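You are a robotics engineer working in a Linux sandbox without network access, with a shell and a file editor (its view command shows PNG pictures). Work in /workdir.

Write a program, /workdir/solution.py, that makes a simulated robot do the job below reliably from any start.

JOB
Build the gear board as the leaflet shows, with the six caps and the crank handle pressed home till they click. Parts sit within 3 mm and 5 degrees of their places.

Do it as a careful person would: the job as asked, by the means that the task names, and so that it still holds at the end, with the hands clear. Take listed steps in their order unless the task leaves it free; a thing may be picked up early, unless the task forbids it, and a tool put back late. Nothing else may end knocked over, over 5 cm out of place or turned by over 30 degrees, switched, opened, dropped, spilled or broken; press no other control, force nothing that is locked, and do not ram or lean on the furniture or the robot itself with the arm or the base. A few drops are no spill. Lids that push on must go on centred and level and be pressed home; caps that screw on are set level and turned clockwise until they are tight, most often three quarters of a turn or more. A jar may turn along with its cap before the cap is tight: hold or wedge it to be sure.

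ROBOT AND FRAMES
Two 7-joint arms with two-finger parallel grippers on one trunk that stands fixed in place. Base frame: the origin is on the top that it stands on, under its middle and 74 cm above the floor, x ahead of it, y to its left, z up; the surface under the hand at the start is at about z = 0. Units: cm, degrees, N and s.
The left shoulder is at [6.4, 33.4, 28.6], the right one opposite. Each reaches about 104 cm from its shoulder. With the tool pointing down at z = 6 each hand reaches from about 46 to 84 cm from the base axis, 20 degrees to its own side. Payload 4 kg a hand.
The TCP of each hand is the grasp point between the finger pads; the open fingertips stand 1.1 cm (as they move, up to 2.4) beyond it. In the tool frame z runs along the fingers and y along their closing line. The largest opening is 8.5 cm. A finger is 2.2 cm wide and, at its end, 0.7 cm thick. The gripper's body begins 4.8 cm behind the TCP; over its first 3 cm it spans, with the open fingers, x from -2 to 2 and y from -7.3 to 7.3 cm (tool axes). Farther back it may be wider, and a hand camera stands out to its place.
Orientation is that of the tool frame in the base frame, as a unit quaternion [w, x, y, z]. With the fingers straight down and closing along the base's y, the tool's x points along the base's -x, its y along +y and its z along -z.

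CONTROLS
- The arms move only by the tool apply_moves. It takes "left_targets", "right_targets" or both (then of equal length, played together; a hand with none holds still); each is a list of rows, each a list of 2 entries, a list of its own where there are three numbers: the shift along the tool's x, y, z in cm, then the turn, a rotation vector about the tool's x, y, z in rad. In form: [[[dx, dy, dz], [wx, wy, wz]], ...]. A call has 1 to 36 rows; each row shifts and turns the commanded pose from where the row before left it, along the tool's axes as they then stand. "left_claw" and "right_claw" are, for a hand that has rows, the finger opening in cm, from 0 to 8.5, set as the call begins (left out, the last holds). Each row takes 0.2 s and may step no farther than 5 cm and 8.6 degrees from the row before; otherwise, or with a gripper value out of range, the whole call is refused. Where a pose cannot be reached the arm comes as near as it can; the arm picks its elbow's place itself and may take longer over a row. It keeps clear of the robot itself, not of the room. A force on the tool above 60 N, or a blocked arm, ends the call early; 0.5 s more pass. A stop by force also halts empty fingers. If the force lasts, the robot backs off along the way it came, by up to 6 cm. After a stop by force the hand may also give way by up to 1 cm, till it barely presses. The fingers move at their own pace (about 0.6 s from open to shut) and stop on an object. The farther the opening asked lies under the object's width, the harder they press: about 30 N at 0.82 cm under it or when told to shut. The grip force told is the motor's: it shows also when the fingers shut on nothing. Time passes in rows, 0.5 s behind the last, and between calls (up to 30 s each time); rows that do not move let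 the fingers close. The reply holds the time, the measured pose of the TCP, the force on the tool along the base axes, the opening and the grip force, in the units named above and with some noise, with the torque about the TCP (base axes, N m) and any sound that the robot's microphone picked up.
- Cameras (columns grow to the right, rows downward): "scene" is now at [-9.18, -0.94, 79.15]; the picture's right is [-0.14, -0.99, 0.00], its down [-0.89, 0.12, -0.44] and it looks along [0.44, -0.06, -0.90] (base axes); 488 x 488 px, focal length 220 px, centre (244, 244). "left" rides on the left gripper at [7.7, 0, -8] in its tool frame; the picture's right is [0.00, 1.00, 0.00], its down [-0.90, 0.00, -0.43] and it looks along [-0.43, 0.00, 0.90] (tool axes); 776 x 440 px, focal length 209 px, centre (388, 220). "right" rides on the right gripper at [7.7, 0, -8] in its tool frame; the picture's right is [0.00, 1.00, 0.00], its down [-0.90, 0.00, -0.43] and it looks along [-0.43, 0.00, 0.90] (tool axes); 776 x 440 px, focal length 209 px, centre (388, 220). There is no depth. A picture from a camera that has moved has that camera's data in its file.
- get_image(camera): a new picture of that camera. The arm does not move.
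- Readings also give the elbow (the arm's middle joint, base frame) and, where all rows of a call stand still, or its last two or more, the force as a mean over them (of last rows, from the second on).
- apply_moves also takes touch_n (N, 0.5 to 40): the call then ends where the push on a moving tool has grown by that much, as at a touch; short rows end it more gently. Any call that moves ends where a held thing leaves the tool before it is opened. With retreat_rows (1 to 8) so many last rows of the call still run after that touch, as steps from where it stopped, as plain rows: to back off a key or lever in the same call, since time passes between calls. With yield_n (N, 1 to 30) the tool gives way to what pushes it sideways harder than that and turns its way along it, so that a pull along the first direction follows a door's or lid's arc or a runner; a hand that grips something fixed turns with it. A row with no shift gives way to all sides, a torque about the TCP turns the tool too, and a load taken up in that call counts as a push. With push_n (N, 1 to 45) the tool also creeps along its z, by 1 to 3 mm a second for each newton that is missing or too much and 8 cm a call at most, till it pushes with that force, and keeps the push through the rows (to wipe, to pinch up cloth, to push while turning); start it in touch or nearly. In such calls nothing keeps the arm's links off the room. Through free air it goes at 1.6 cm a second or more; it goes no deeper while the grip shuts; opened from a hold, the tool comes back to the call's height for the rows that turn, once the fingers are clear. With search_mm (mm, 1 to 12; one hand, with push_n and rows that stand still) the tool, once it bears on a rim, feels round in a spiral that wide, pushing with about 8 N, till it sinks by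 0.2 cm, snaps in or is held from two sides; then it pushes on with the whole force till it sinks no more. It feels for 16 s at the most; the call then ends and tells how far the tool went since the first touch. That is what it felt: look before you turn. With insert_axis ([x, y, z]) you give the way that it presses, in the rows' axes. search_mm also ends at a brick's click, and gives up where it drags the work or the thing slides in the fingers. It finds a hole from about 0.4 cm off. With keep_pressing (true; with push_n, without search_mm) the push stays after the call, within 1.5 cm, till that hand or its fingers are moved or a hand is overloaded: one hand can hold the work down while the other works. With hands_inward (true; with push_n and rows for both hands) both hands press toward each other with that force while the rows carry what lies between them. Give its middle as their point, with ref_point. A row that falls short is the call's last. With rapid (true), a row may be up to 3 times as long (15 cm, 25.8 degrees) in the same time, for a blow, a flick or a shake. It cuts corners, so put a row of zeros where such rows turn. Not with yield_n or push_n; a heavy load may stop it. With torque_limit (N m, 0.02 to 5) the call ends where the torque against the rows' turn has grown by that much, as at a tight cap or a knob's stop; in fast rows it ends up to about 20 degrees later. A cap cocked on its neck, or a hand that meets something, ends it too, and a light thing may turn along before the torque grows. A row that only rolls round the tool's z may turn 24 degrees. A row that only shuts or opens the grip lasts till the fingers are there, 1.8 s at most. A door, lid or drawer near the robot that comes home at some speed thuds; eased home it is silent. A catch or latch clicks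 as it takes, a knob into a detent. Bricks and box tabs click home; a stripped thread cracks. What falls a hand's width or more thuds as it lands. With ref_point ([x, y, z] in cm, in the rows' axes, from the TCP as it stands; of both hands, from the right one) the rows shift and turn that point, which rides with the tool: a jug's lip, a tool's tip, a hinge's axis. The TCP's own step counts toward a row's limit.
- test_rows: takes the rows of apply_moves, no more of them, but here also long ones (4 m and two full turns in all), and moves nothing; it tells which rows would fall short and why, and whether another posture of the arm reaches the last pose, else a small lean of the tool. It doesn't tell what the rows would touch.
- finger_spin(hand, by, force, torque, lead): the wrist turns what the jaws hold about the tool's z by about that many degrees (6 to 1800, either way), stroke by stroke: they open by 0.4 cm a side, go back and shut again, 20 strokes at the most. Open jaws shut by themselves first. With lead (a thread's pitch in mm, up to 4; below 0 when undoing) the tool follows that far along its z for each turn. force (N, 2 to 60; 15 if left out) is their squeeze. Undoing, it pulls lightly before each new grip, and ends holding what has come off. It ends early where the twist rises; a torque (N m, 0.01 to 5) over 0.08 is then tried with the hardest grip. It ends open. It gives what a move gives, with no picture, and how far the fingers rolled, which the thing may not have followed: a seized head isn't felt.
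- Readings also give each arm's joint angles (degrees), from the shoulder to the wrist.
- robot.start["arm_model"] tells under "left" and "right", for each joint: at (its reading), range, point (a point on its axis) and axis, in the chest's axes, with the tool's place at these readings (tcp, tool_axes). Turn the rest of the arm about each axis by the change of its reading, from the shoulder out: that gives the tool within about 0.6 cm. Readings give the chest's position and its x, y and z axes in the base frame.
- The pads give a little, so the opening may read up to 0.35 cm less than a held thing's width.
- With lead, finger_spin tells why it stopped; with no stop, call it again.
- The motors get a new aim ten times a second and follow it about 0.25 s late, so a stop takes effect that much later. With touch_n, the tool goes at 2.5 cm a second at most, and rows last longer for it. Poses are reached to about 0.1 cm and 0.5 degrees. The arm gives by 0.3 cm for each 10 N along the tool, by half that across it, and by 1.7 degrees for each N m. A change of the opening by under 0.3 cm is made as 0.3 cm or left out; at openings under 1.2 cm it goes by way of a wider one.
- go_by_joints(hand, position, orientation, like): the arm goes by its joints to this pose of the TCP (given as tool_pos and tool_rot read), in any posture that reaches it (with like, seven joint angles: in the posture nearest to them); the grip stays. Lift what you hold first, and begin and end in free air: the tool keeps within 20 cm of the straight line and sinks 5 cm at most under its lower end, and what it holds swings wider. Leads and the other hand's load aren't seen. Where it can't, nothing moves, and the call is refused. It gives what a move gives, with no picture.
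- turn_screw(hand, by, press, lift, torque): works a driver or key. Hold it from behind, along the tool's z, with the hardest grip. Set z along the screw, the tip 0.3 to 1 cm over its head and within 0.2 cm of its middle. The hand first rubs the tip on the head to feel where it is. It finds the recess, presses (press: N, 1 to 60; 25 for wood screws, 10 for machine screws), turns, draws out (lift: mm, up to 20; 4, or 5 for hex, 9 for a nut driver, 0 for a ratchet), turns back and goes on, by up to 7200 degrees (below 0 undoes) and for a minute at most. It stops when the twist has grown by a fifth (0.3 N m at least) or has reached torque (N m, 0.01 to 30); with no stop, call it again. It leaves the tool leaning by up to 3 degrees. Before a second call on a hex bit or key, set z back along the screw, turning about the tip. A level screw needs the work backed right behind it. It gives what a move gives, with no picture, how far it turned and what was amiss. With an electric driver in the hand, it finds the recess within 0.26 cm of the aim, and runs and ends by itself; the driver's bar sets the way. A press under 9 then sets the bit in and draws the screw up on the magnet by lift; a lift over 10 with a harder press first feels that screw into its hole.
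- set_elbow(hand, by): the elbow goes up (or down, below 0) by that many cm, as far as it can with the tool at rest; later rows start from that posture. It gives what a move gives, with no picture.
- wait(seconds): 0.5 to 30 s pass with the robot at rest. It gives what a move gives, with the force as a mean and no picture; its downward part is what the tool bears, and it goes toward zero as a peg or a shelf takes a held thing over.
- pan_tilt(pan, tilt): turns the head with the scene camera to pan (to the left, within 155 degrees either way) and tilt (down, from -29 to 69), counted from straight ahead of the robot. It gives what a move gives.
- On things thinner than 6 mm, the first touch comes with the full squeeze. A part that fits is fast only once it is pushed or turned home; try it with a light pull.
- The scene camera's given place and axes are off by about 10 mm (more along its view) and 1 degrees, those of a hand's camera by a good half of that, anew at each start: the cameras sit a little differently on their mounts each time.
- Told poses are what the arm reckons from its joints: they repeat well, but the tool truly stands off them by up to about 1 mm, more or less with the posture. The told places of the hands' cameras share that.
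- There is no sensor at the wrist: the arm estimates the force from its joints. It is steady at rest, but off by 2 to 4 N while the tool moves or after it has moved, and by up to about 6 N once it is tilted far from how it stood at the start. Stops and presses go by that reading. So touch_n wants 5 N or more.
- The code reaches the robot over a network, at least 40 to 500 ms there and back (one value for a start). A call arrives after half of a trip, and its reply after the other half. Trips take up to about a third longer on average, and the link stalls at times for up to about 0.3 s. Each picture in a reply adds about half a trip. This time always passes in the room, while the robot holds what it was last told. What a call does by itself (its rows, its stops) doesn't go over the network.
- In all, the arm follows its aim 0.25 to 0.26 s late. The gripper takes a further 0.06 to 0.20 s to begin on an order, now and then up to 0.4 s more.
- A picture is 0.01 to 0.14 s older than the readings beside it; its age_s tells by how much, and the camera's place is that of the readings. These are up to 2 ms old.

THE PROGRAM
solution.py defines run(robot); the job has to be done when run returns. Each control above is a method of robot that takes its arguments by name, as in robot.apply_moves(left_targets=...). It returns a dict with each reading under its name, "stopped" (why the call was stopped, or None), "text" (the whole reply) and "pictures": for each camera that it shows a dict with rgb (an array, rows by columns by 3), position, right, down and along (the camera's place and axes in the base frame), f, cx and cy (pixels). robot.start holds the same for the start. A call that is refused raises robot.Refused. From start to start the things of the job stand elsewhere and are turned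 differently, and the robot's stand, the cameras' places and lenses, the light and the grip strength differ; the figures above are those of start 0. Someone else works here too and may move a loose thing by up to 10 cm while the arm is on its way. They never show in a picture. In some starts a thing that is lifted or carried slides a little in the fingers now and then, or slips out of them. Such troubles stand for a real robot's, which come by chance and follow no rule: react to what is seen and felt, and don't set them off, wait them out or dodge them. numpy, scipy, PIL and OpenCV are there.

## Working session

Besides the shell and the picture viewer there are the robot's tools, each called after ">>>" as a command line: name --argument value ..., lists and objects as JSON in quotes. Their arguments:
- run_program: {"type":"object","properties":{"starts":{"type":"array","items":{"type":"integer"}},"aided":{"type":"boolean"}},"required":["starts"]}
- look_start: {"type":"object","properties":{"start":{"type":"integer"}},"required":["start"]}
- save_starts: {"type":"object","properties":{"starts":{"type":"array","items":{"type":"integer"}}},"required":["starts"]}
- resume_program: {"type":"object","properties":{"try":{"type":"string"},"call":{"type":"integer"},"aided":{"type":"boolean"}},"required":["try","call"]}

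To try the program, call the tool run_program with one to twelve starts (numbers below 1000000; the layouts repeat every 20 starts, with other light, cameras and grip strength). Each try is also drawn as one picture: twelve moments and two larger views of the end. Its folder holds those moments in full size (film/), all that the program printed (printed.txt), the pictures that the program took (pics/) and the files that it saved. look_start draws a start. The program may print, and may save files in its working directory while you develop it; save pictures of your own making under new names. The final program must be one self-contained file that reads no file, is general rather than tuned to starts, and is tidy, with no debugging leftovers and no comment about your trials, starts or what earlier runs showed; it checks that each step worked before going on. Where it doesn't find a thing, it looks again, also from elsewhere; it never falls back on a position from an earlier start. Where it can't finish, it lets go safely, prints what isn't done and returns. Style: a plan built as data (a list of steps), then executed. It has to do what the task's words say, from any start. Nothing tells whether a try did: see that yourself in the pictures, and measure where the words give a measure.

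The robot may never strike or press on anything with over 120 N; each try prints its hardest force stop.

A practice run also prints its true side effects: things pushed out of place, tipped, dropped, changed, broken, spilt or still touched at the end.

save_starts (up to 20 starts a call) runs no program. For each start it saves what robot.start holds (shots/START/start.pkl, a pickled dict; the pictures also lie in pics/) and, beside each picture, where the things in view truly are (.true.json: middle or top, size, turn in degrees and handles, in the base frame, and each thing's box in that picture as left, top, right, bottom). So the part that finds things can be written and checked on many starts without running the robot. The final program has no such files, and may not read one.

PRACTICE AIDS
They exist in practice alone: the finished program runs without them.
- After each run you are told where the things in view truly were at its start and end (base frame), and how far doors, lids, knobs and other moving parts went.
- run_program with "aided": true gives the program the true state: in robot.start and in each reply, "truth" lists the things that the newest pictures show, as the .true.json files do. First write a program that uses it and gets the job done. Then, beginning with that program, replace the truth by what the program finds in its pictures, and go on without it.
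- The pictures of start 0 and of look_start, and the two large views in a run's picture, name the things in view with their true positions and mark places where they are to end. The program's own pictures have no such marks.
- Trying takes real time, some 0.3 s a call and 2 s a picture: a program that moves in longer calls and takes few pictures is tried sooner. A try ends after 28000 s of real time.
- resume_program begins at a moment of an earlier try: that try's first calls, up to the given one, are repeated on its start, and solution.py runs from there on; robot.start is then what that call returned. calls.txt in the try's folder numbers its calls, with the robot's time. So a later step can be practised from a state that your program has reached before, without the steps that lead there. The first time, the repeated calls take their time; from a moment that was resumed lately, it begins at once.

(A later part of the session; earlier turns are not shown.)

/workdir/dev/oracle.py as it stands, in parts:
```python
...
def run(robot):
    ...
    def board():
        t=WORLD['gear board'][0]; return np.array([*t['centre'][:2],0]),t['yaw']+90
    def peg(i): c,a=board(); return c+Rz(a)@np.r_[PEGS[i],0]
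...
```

View /workdir/dev/b.png

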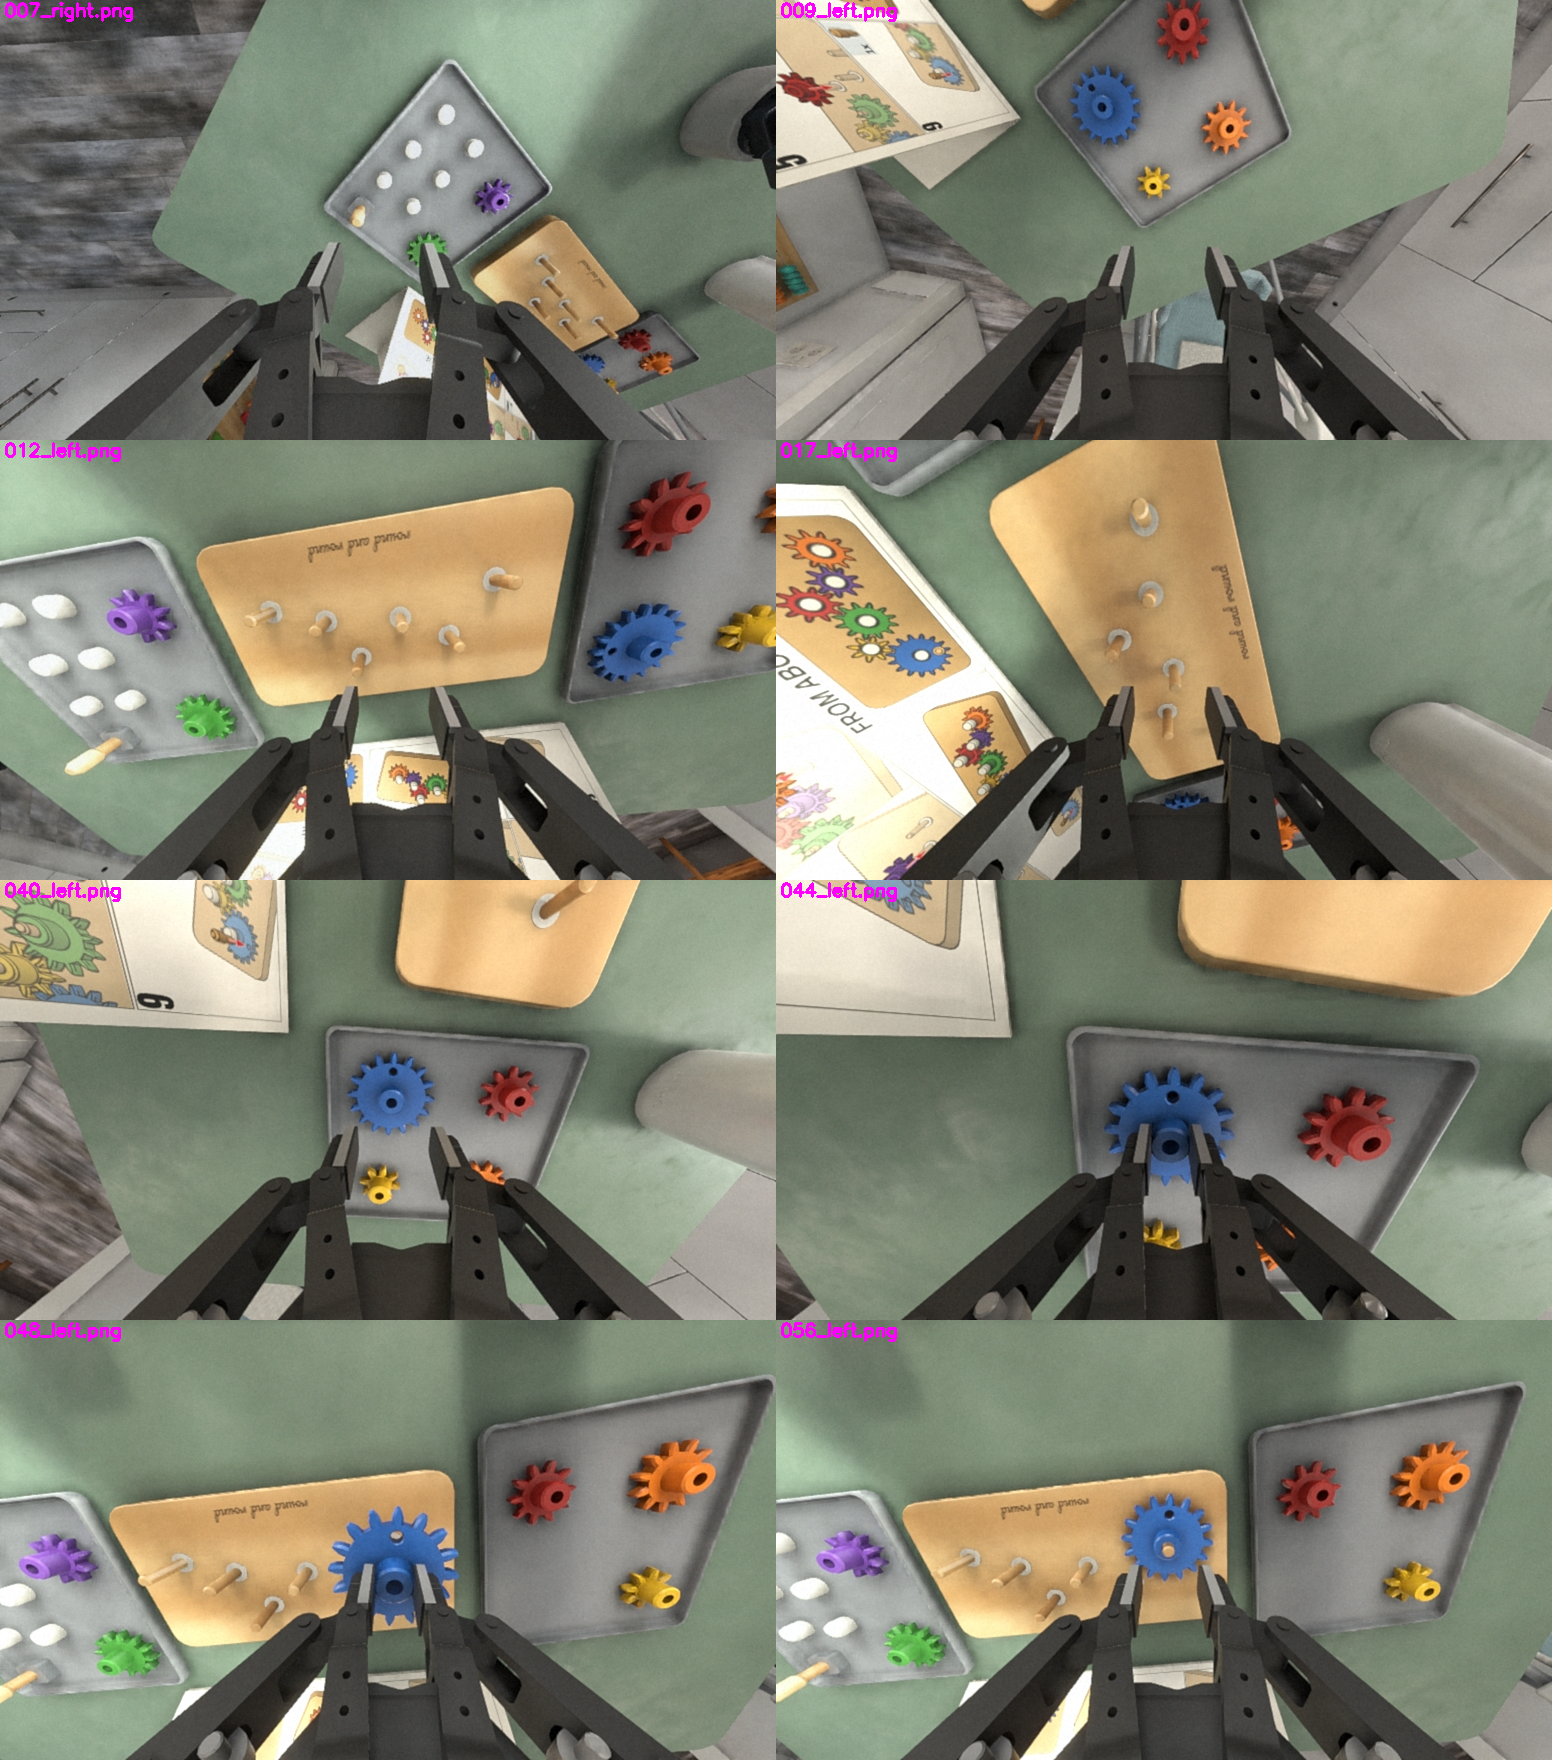

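View /workdir/dev/a.png

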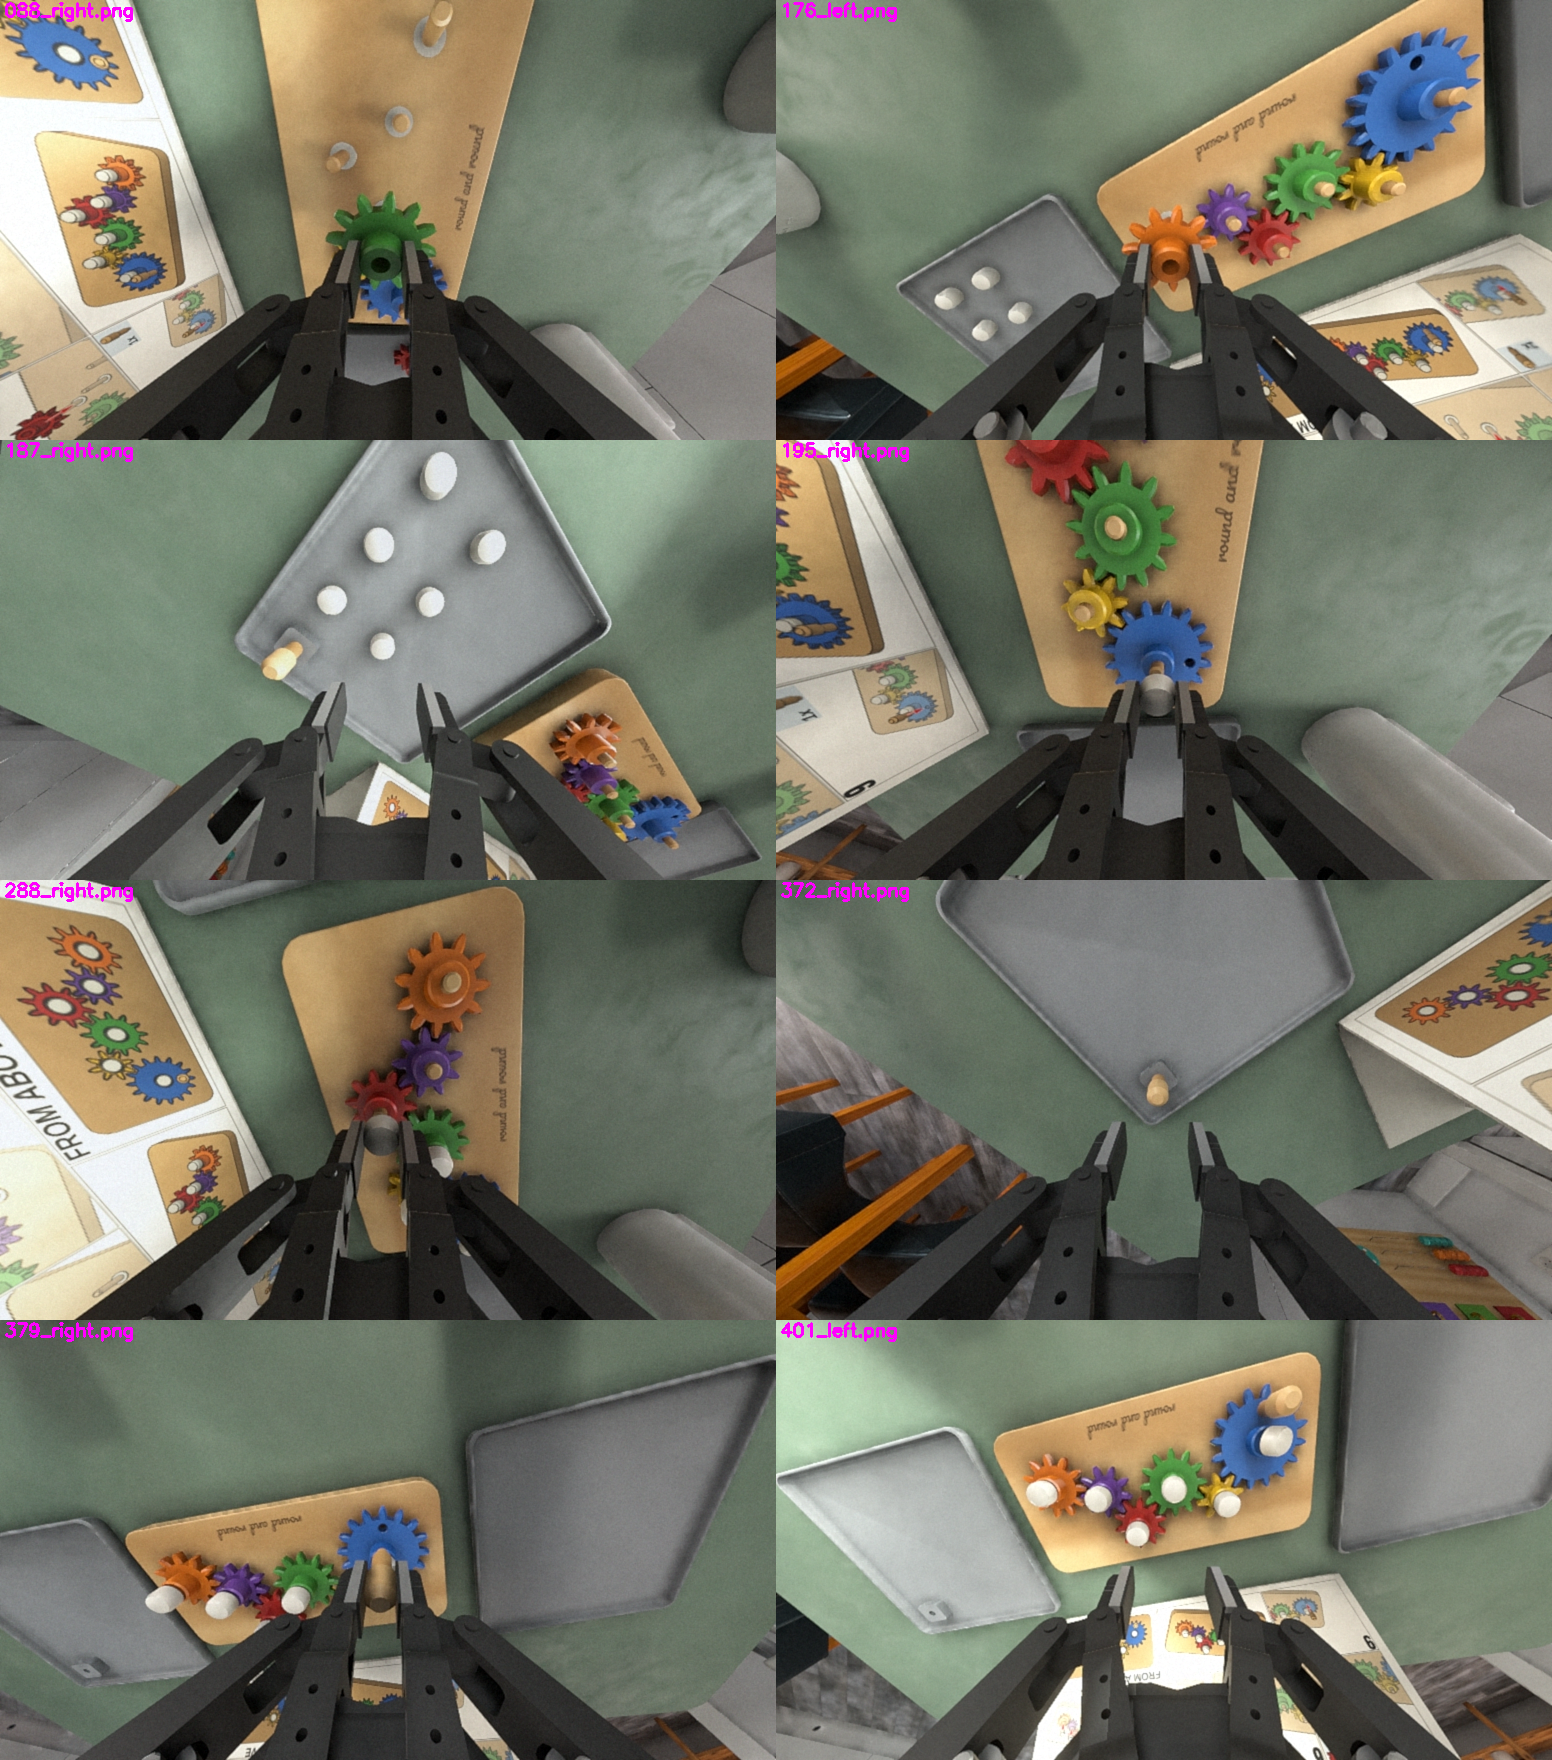

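```bash
cd /workdir && cat > dev/data.py <<'E'
import pickle,glob,numpy as np,cv2,os
def load(run):
    P=pickle.load(open(f'runs/{run}/pics.pkl','rb'))
    fs=[f for f in sorted(glob.glob(f'runs/{run}/pics/*.png')) if not f.split('/')[-1].startswith('000') and 'scene' not in f]
    for p,f in zip(P,fs): p['file']=f; p['rgb']=cv2.imread(f)[...,::-1].copy()
    return P
def start(s): return pickle.load(open(f'shots/{s}/start.pkl','rb'))
E
python3 - <<'E'
import sys; sys.path.insert(0,'dev')
from data import *
np.set_printoptions(precision=2,suppress=True,linewidth=200)
for s in range(20):
    S=start(s); print(s,[ (k,round(v['f'],1),v['cx'],v['cy']) for k,v in S['pictures'].items()],S['left_tool_pos'],S['right_tool_pos'],S['left_joint angles'][6],S['right_joint angles'][6],S['head pan, tilt'])
S=start(0); print(S['arm_model']); print(S.keys())
from scipy.spatial.transform import Rotation as Ro
for p in load('007_start2')[:40:2]:
    sh=np.array([6,33 if p['hand']=='left' else -33]); az=np.degrees(np.arctan2(*(p['p'][:2]-sh)[::-1])); M=p['R']@np.diag([-1,1,-1]); yaw=np.degrees(np.arctan2(-M[0,1],M[1,1]))
    print(p['hand'],p['tag'],round((yaw-az)%360),round(np.degrees(np.arctan2(-M[2,0],M[2,2]))),p['j'])
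E
grep -h -i -A3 "test_rows" runs/00[2-6]*/printed.txt | head -20; cat runs/002_start0/printed.txt | head -40
```

```text
0 [('scene', 220.4, 244.0, 244.0), ('right', 209.0, 388.0, 220.0), ('left', 209.0, 388.0, 220.0)] [37.13, -5.69, 25.26] [49.19, -56.15, 25.06] 125.7 -138.4 [-7.8, 63.8]
1 [('scene', 192.3, 244.0, 244.0), ('right', 209.0, 388.0, 220.0), ('left', 209.0, 388.0, 220.0)] [37.62, -0.58, 25.23] [38.8, -56.5, 24.5] 134.8 -136.6 [-27.4, 54.9]
2 [('scene', 227.3, 244.0, 244.0), ('right', 209.0, 388.0, 220.0), ('left', 209.0, 388.0, 220.0)] [49.82, 21.9, 30.1] [49.63, -22.2, 30.8] 149.0 142.6 [16.5, 64.1]
3 [('scene', 236.6, 244.0, 244.0), ('right', 209.0, 388.0, 220.0), ('left', 209.0, 388.0, 220.0)] [37.6, -1.4, 34.02] [38.79, -47.96, 33.65] 133.5 -151.1 [-19.9, 68.6]
4 [('scene', 223.3, 244.0, 244.0), ('right', 209.0, 388.0, 220.0), ('left', 209.0, 388.0, 220.0)] [37.25, -5.21, 34.7] [44.32, -58.74, 34.04] 130.3 -136.6 [-11.4, 59.1]
5 [('scene', 196.5, 244.0, 244.0), ('right', 209.0, 388.0, 220.0), ('left', 209.0, 388.0, 220.0)] [53.64, -8.5, 29.48] [43.51, -52.32, 30.05] 140.4 -142.0 [-11.7, 61.7]
6 [('scene', 231.7, 244.0, 244.0), ('right', 209.0, 388.0, 220.0), ('left', 209.0, 388.0, 220.0)] [45.15, -8.51, 28.38] [40.24, -56.68, 28.93] 134.0 -137.9 [-9.3, 63.6]
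7 [('scene', 250.0, 244.0, 244.0), ('right', 209.0, 388.0, 220.0), ('left', 209.0, 388.0, 220.0)] [54.09, -4.93, 28.25] [43.53, -61.43, 29.42] 140.1 -135.1 [-8.9, 63.5]
8 [('scene', 244.3, 244.0, 244.0), ('right', 209.0, 388.0, 220.0), ('left', 209.0, 388.0, 220.0)] [37.09, -5.94, 25.61] [41.55, -46.93, 35.06] 133.1 -143.6 [-13.6, 68.2]
9 [('scene', 252.8, 244.0, 244.0), ('right', 209.0, 388.0, 220.0), ('left', 209.0, 388.0, 220.0)] [46.94, 27.41, 28.47] [49.34, -22.6, 25.13] 140.7 146.6 [14.3, 67.0]
10 [('scene', 193.0, 244.0, 244.0), ('right', 209.0, 388.0, 220.0), ('left', 209.0, 388.0, 220.0)] [37.36, -4.72, 24.61] [17.13, -66.2, 34.48] 126.3 -106.4 [-24.9, 58.5]
11 [('scene', 203.4, 244.0, 244.0), ('right', 209.0, 388.0, 220.0), ('left', 209.0, 388.0, 220.0)] [48.45, 24.67, 26.67] [41.91, -18.9, 35.32] 148.6 144.5 [9.1, 68.8]
12 [('scene', 184.6, 244.0, 244.0), ('right', 209.0, 388.0, 220.0), ('left', 209.0, 388.0, 220.0)] [42.21, 18.18, 34.23] [43.81, -13.99, 27.72] 149.1 138.4 [10.3, 68.0]
13 [('scene', 209.3, 244.0, 244.0), ('right', 209.0, 388.0, 220.0), ('left', 209.0, 388.0, 220.0)] [37.55, -2.15, 25.72] [41.95, -62.46, 25.61] 133.4 -136.0 [-18.1, 60.7]
14 [('scene', 186.3, 244.0, 244.0), ('right', 209.0, 388.0, 220.0), ('left', 209.0, 388.0, 220.0)] [45.24, -8.07, 28.76] [43.66, -45.07, 27.89] 134.8 -140.7 [-8.0, 63.5]
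15 [('scene', 251.3, 244.0, 244.0), ('right', 209.0, 388.0, 220.0), ('left', 209.0, 388.0, 220.0)] [45.31, -7.45, 35.45] [39.39, -42.59, 33.85] 134.5 -155.6 [-7.4, 66.0]
16 [('scene', 191.7, 244.0, 244.0), ('right', 209.0, 388.0, 220.0), ('left', 209.0, 388.0, 220.0)] [47.05, 27.28, 32.92] [44.41, -11.9, 33.19] 148.2 142.9 [10.2, 62.8]
17 [('scene', 192.9, 244.0, 244.0), ('right', 209.0, 388.0, 220.0), ('left', 209.0, 388.0, 220.0)] [45.25, -8.32, 32.66] [43.31, -63.14, 26.82] 134.6 -135.8 [-2.3, 65.6]
18 [('scene', 185.2, 244.0, 244.0), ('right', 209.0, 388.0, 220.0), ('left', 209.0, 388.0, 220.0)] [48.32, 24.96, 27.64] [50.56, -19.89, 26.63] 137.3 142.2 [17.1, 67.8]
19 [('scene', 244.0, 244.0, 244.0), ('right', 209.0, 388.0, 220.0), ('left', 209.0, 388.0, 220.0)] [46.59, 27.91, 33.6] [43.18, -15.77, 35.33] 146.6 142.9 [13.5, 62.2]
{'left': {'at': [46.08, 28.36, -7.97, 79.41, 3.92, 72.54, 125.73], 'range': [[-175.0, 175.0], [-126.0, 126.0], [-175.0, 175.0], [2.0, 145.0], [-175.0, 175.0], [-117.0, 117.0], [-175.0, 175.0]], 'point': [[6.0, 33.0, -12.83], [6.39, 33.37, 0.0], [13.78, 26.62, 18.52], [20.2, 19.03, 37.07], [31.29, 2.51, 30.84], [37.17, -5.7, 27.66], [37.14, -5.71, 10.91]], 'axis': [[0.0, 0.0, -1.0], [0.7203, 0.6936, 0.0], [0.3295, -0.3422, 0.88], [0.798, 0.599, -0.0659], [0.5565, -0.7745, -0.3008], [0.8119, 0.5837, -0.0007], [-0.0011, 0.0003, -1.0]], 'slides': [False, False, False, False, False, False, False], 'tcp': [37.13, -5.7, -3.29], 'tool_axes': [[-1.0, 0.0004, 0.0011], [0.0004, 1.0, 0.0003], [-0.0011, 0.0003, -1.0]]}, 'right': {'at': [-8.56, 28.86, 31.77, 82.32, -15.37, 73.15, -138.38], 'range': [[-175.0, 175.0], [-126.0, 126.0], [-175.0, 175.0], [2.0, 145.0], [-175.0, 175.0], [-117.0, 117.0], [-175.0, 175.0]], 'point': [[6.0, -33.0, -12.83], [5.92, -33.53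, 0.0], [15.87, -35.67, 18.43], [26.28, -36.69, 36.69], [41.57, -49.45, 30.49], [49.16, -56.16, 27.42], [49.17, -56.16, 10.68]], 'axis': [[0.0, 0.0, 1.0], [0.1489, 0.9889, 0.0], [-0.4773, 0.0719, -0.8758], [0.5826, 0.772, -0.2541], [-0.7157, 0.6354, 0.2897], [0.6638, 0.7479, -0.0004], [0.0002, 0.0004, 1.0]], 'slides': [False, False, False, False, False, False, False], 'tcp': [49.17, -56.16, -3.53], 'tool_axes': [[-1.0, -0.0004, 0.0002], [-0.0004, 1.0, -0.0004], [-0.0002, -0.0004, -1.0]]}}
dict_keys(['stopped', 'text', 'time_s', 'left_tool_pos', 'left_tool_rot', 'left_ft_force', 'left_ft_torque', 'left_width', 'left_gripper_force', 'left_joint angles', 'left_elbow', 'right_tool_pos', 'right_tool_rot', 'right_ft_force', 'right_ft_torque', 'right_width', 'right_gripper_force', 'right_joint angles', 'right_elbow', 'chest position', 'chest axes', 'head pan, tilt', 'pictures', 'arm_model'])
right survey 30 0 [0.1, 5.4, -13.0, 118.7, 1.5, 55.9, -151.7]
left calib 30 0 [5.7, 27.1, -44.4, 118.9, 27.2, 44.5, 121.8]
left calib 110 0 [25.9, 22.2, -20.4, 124.8, 13.1, 35.0, 56.5]
left calib 50 0 [12.0, 24.4, -35.1, 119.2, 20.9, 42.3, 108.2]
right calib 30 20 [57.7, 52.6, -14.5, 66.0, 18.7, 82.0, -164.6]
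right calib 190 0 [31.2, 52.3, -59.2, 91.6, 48.8, 65.0, -29.2]
left look blue gear 89 5 [-25.9, 19.8, -16.0, 126.2, 0.6, 35.2, 93.0]
left hover blue gear 22 5 [-8.2, 21.5, -43.0, 132.5, 20.4, 37.8, 136.5]
left look yellow gear 22 0 [-46.3, 24.1, -25.3, 121.0, 16.5, 38.1, 141.2]
left hover yellow gear 43 0 [3.7, 23.1, -35.0, 127.4, 23.0, 35.5, 112.4]
right look green gear 22 0 [26.1, 26.4, -5.9, 113.3, 4.2, 40.4, -162.1]
right hover green gear 30 0 [57.1, 39.6, -8.2, 88.5, 6.8, 52.0, -155.3]
left look red gear 21 15 [-38.6, 18.7, -30.2, 133.8, 6.1, 44.0, 154.7]
left hover red gear 29 15 [11.3, 39.1, -39.4, 103.0, 18.2, 59.1, 135.8]
right look purple gear 28 0 [42.7, 16.2, -2.4, 131.2, 2.0, 32.7, -154.1]
right hover purple gear 22 0 [56.8, 32.5, -3.5, 102.3, 2.9, 45.1, -161.0]
left look orange gear 22 5 [-54.7, 14.8, -18.1, 135.1, 4.3, 35.4, 154.4]
left hover orange gear 27 5 [26.9, 35.5, -40.2, 108.2, 25.5, 50.2, 129.3]
right look peg cap 22 0 [33.2, 20.5, 13.5, 126.8, -8.8, 33.2, -148.6]
right hover peg cap 22 0 [69.1, 47.3, 2.4, 72.7, -2.2, 59.6, -156.2]
time_s: 1.2
left_tool_pos: [36.97, 0.07, 28.03]
left_tool_rot: [0.0, 0.0, 1.0, -0.001]
left_ft_force: [1.2, -0.2, -0.3]
left_ft_torque: [0.11, 0.12, -0.1]
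left_width: 8.53
left_gripper_force: 0.0
left_joint angles: [40.6, 21.3, -8.5, 85.3, 3.1, 73.5, 130.6]
left_elbow: [17.91, 23.5, 67.8]
right_tool_pos: [49.19, -56.15, 25.05]
right_tool_rot: [0.0, 0.0, 1.0, 0.0]
right_ft_force: [0.1, 0.1, 0.0]
right_ft_torque: [0.01, 0.01, 0.0]
right_width: 8.53
right_gripper_force: 0.0
right_joint angles: [-8.6, 28.9, 31.8, 82.3, -15.4, 73.2, -138.4]
right_elbow: [26.29, -36.69, 65.31]
left joints allow a turn about the tool's z of: [50.0, -360.0]
chest position: [0.01, -0.01, 28.59]
chest axes: [[1.0, 0.0, 0.0], [0.0, 1.0, 0.0], [0.0, 0.0, 1.0]]
head pan, tilt: [-7.8, 63.8]
[] None
time_s: 2.6
left_tool_pos: [46.98, -0.0, 23.91]
left_tool_rot: [0.103, 0.001, 0.995, 0.003]
left_ft_force: [-1.9, 0.0, -0.6]
left_ft_torque: [0.04, -0.33, 0.08]
left_width: 8.53
left_gripper_force: 0.0
left_joint angles: [39.9, 26.9, -5.6, 85.6, 12.8, 59.9, 129.6]
left_elbow: [20.9, 21.2, 66.1]
right_tool_pos: [49.19, -56.15, 25.06]
right_tool_rot: [0.0, 0.0, 1.0, 0.0]
right_ft_force: [-0.1, -0.1, 0.0]
right_ft_torque: [0.01, -0.01, 0.0]
right_width: 8.53
right_gripper_force: 0.0
right_joint angles: [-8.5, 28.9, 31.8, 82.3, -15.4, 73.1, -138.4]
right_elbow: [26.29, -36.69, 65.31]
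left joints allow a turn about the tool's z of: [80.0, -360.0]
```

View /workdir/dev/m_scene0.png

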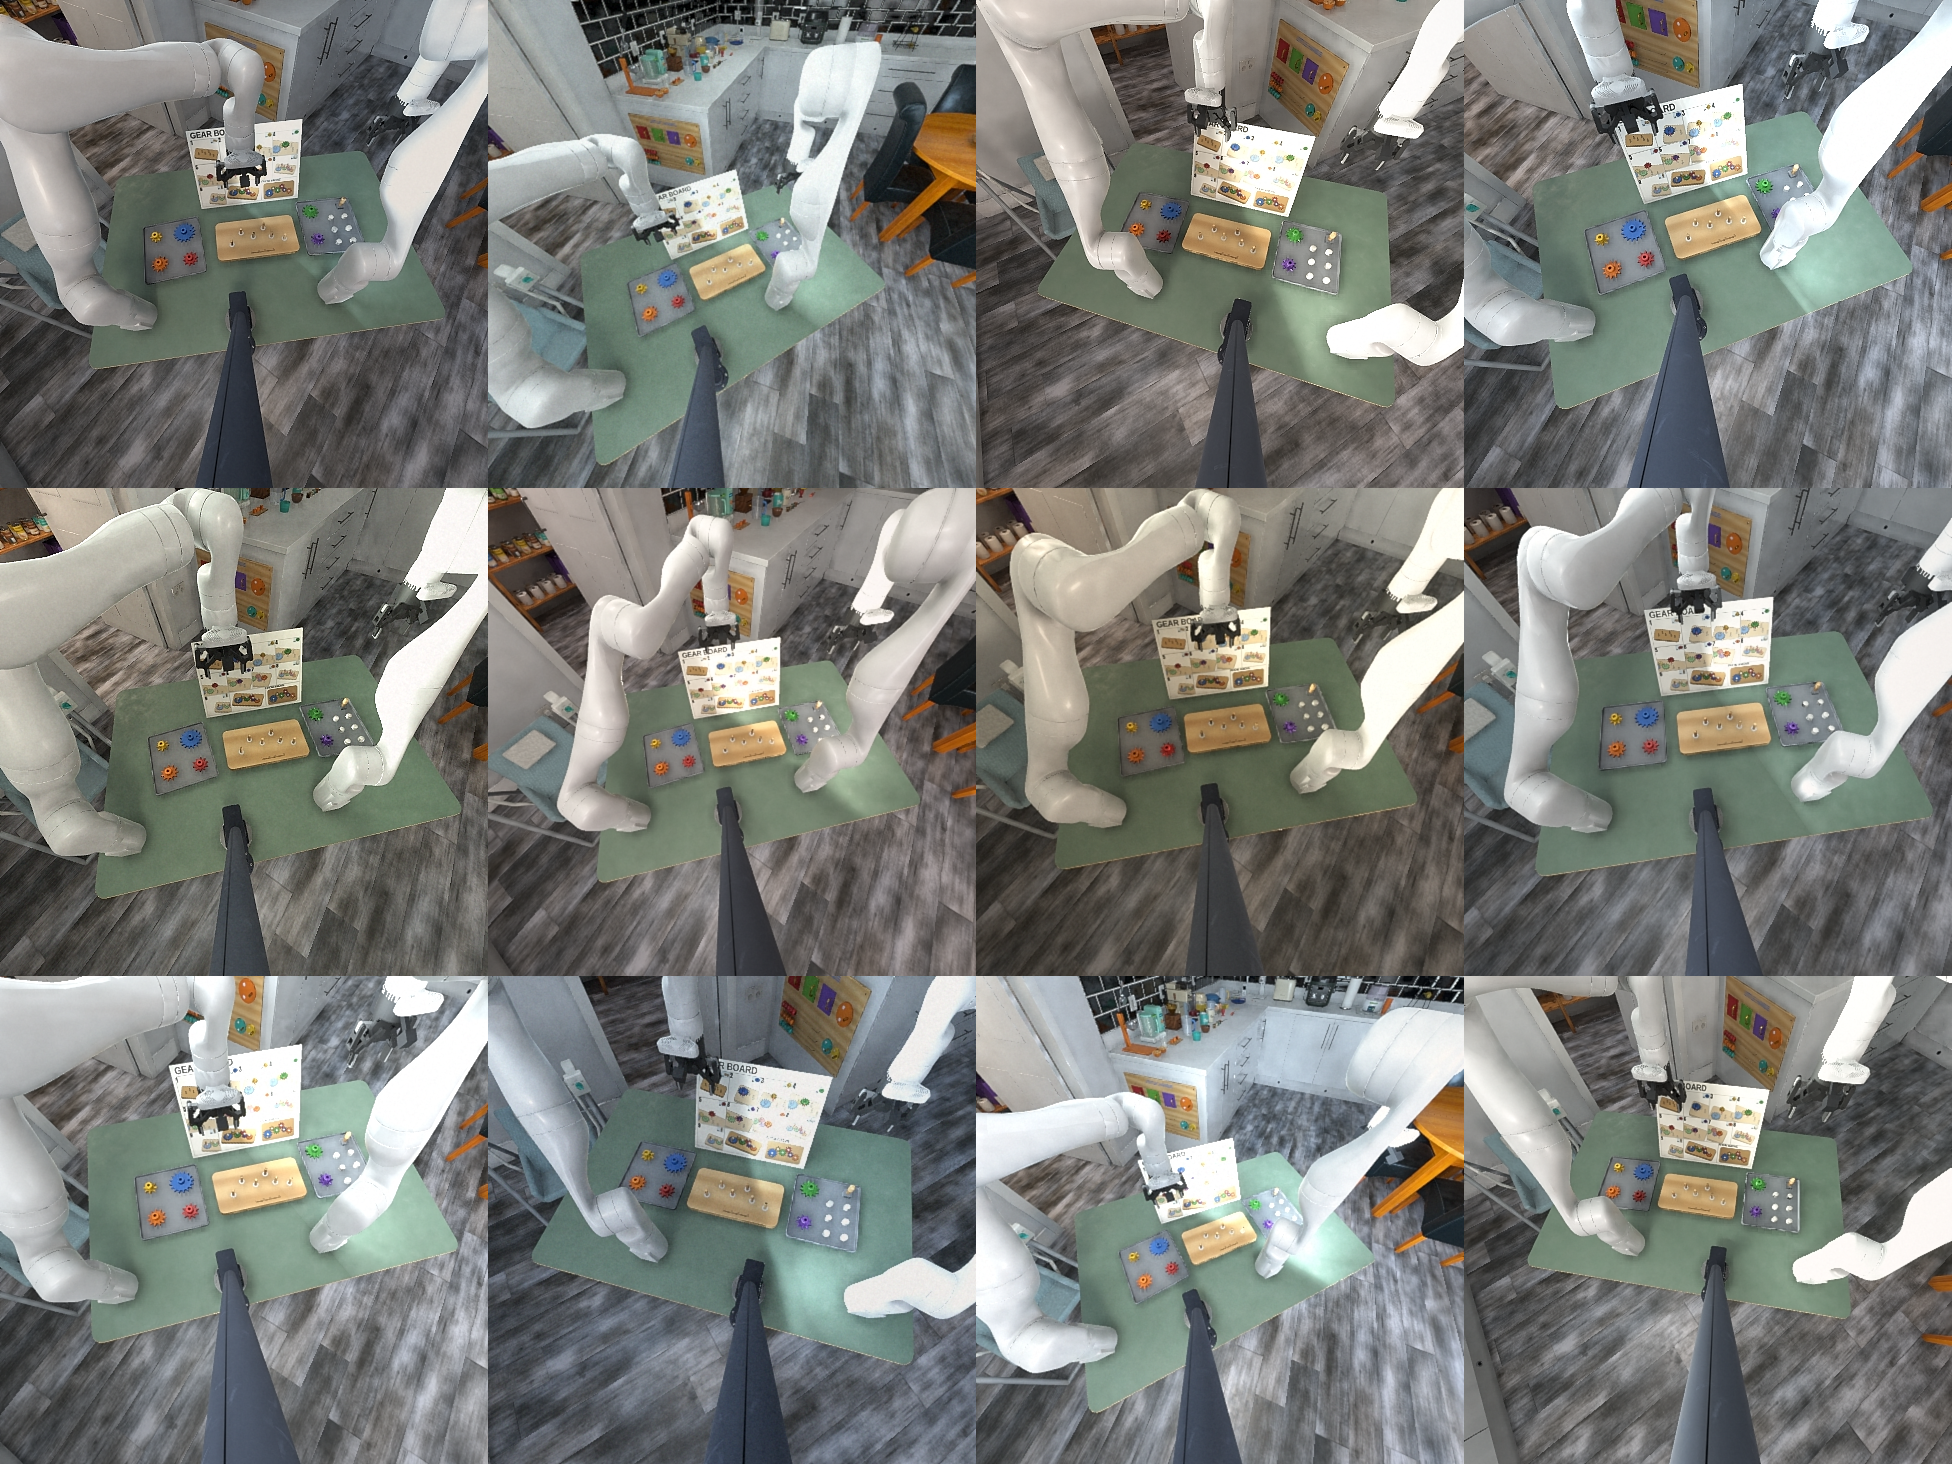

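```bash
cd /workdir && cat > dev/col.py <<'E'
import sys; sys.path.insert(0,'dev')
from data import *
import json
import matplotlib; matplotlib.use('Agg'); import matplotlib.pyplot as plt
E
python3 dev/col.py; cat > dev/col.py <<'E'
import sys; sys.path.insert(0,'dev')
from data import *
import json
def proj(P,X):
    q=(np.array(X)-P['position'])@np.array([P['right'],P['down'],P['along']]).T
    return q[...,:2]/q[...,2:]*P['f']+[P['cx'],P['cy']]
pics=[]
for s in range(20):
    S=start(s)
    for k,P in S['pictures'].items():
        P['truth']=json.load(open(f'shots/{s}/pics/000_{k}.true.json')); P['tag']=k
        if isinstance(P['truth'],dict): P['truth']=[v for v in P['truth'].values() if isinstance(v,list)][0]
        pics.append(P)
for s in (1,2,3,5,9,10): pics+=load(f'007_start{s}')[:14]
pts=[]
for P in pics:
    for t in P['truth']:
        c=np.array(t['centre']); n=t['name']
        if n=='gear board': X=[[c[0]-4,c[1]+d,2.3] for d in (-3,3,13)]+[[c[0]+5,c[1]+d,2.3] for d in (-10,10)]+[[c[0]-13,c[1]+d,0] for d in (-10,10)]
        elif 'gear' in n: X=[c+[.9*np.cos(a),.9*np.sin(a),.5] for a in (0,2,4)]
        elif 'cap tray' in n: X=[[c[0],c[1]+6,.4]]
        elif n=='peg cap': X=[c+[0,0,.4]]
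        else: continue
        for u,v in proj(P,X):
            if 3<u<P['cx']*2-3 and 3<v<(250 if P['cx']>300 else 480): pts.append(P['rgb'][int(v)-1:int(v)+1,int(u)-1:int(u)+1].reshape(-1,3).mean(0))
pts=np.array(pts); im=np.full((1000,2000,3),30,np.uint8)
L=np.log(pts+8); a=L[:,0]-L[:,1]; b=(L[:,0]+L[:,1])/2-L[:,2]
for p,x,y in zip(pts,a,b): cv2.circle(im,(int(400+x*330),int(600-y*330)),3,p[::-1].tolist(),-1)
for g in np.arange(-1,2,.25): 
    cv2.putText(im,f'{g:.2f}',(int(400+g*330)-15,990),0,.4,(255,255,255)); cv2.putText(im,f'{g:.2f}',(0,int(600-g*330)),0,.4,(255,255,255))
    im[::5,int(400+g*330)]=90; im[int(600-g*330),:1000:5]=90
H=cv2.cvtColor((pts[None]/255).astype(np.float32),cv2.COLOR_RGB2HSV)[0]
for p,h in zip(pts,H): cv2.circle(im,(int(1060+((h[0]+30)%360)*2.5),int(950-h[1]*900)),3,p[::-1].tolist(),-1)
for g in range(-30,330,15): cv2.putText(im,str(g),(int(1050+(g+30)*2.5),975),0,.4,(255,255,255)); im[::5,int(1060+(g+30)*2.5)]=90
for g in np.arange(0,1.01,.1): cv2.putText(im,f'{g:.1f}',(1030,int(950-g*900)),0,.4,(255,255,255)); im[int(950-g*900),1060::5]=90
cv2.imwrite('dev/a.png',im)
E
python3 dev/col.py
```

```text
Traceback (most recent call last):
  File "/workdir/dev/col.py", line 4, in <module>
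    import matplotlib; matplotlib.use('Agg'); import matplotlib.pyplot as plt
    ^^^^^^^^^^^^^^^^^
ModuleNotFoundError: No module named 'matplotlib'
```

View /workdir/dev/a.png

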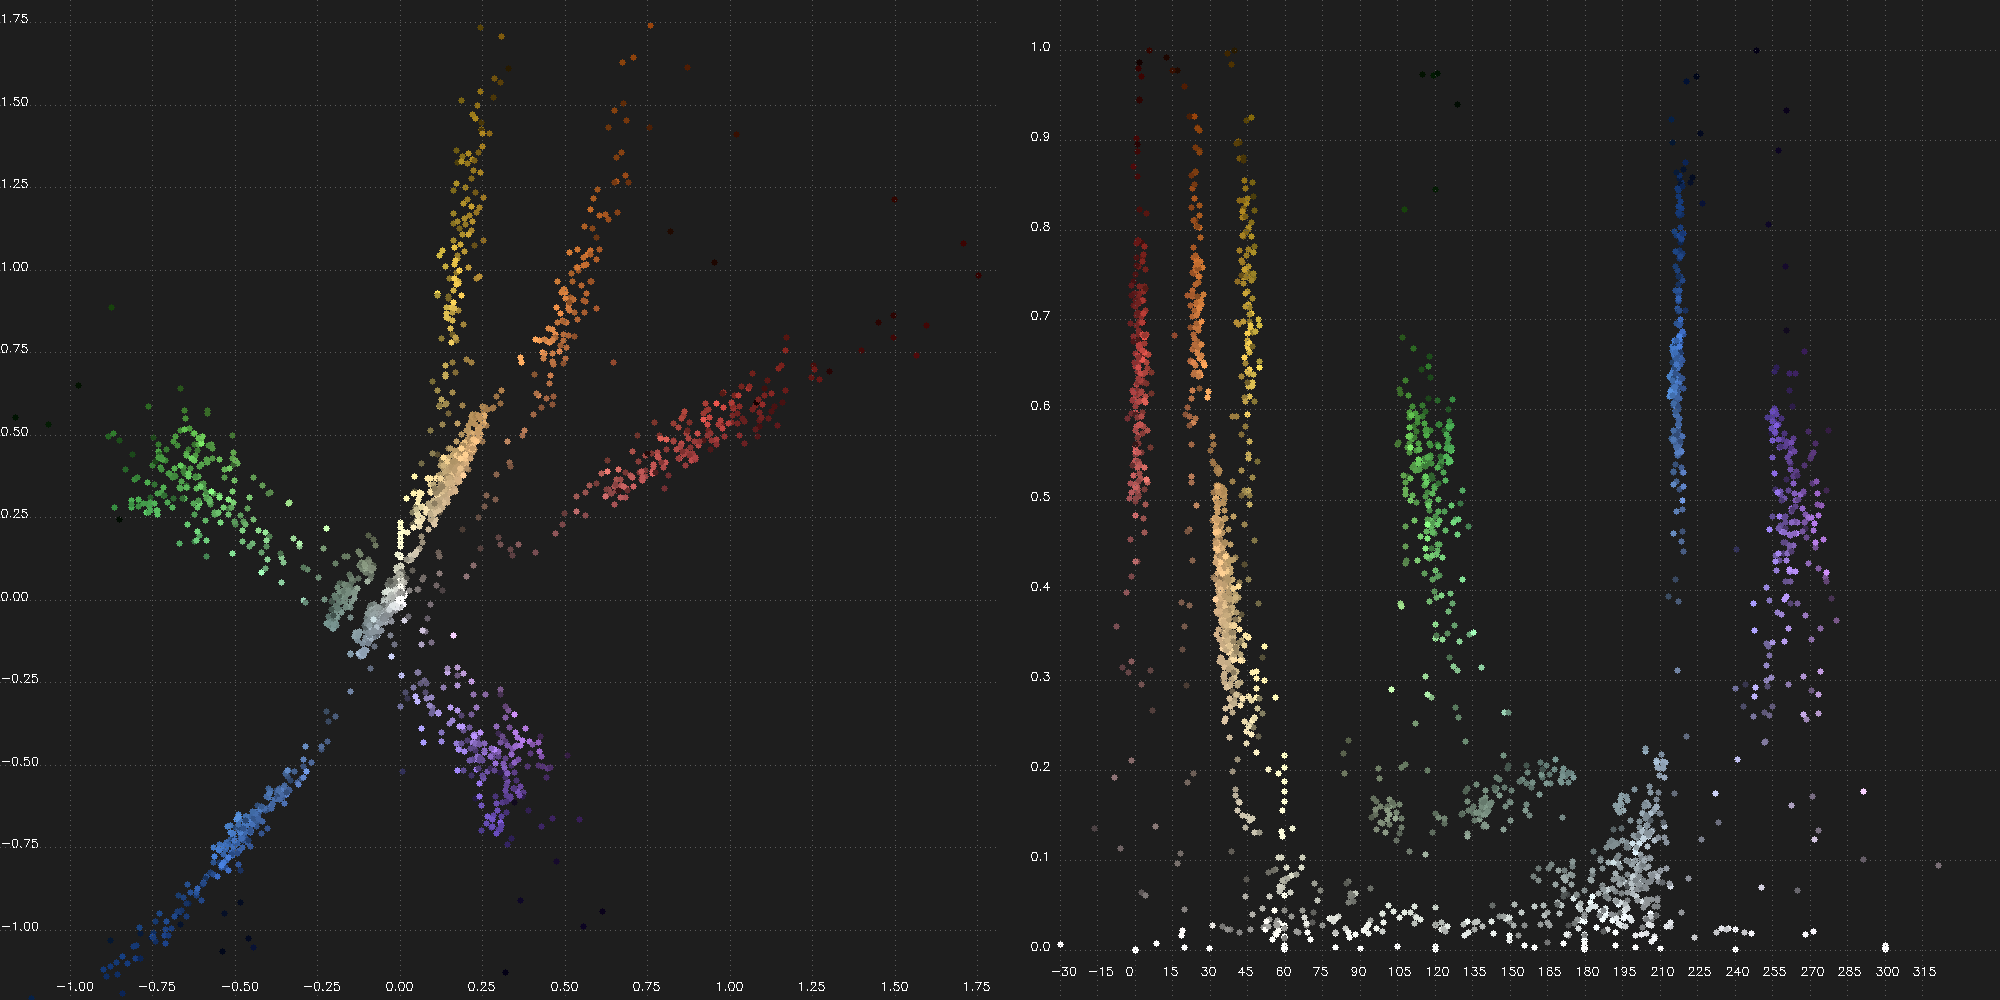

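```bash
cd /workdir && python3 - <<'E'
import cv2,numpy as np
def crop(f,b,z): 
    im=cv2.imread(f)[b[1]:b[3],b[0]:b[2]]; return cv2.resize(im,(480,480),interpolation=cv2.INTER_CUBIC)
d='runs/007_start2/pics/'
ims=[crop(d+'048_left.png',(320,175,470,325),0),crop(d+'088_right.png',(315,180,450,315),0),crop(d+'176_left.png',(335,190,455,310),0),crop(d+'195_right.png',(280,10,420,150),0),
crop(d+'195_right.png',(335,195,435,295),0),crop(d+'288_right.png',(335,205,435,305),0),crop(d+'379_right.png',(325,190,445,310),0),crop(d+'044_left.png',(510,190,630,310),0),
crop(d+'044_left.png',(390,0,530,140),0),crop(d+'187_right.png',(240,130,360,250),0),crop(d+'088_right.png',(320,0,500,180),0),crop(d+'288_right.png',(380,0,540,160),0)]
cv2.imwrite('dev/a.png',np.vstack([np.hstack(ims[i:i+4]) for i in (0,4,8)]))
E
```

```text
(no output)
```

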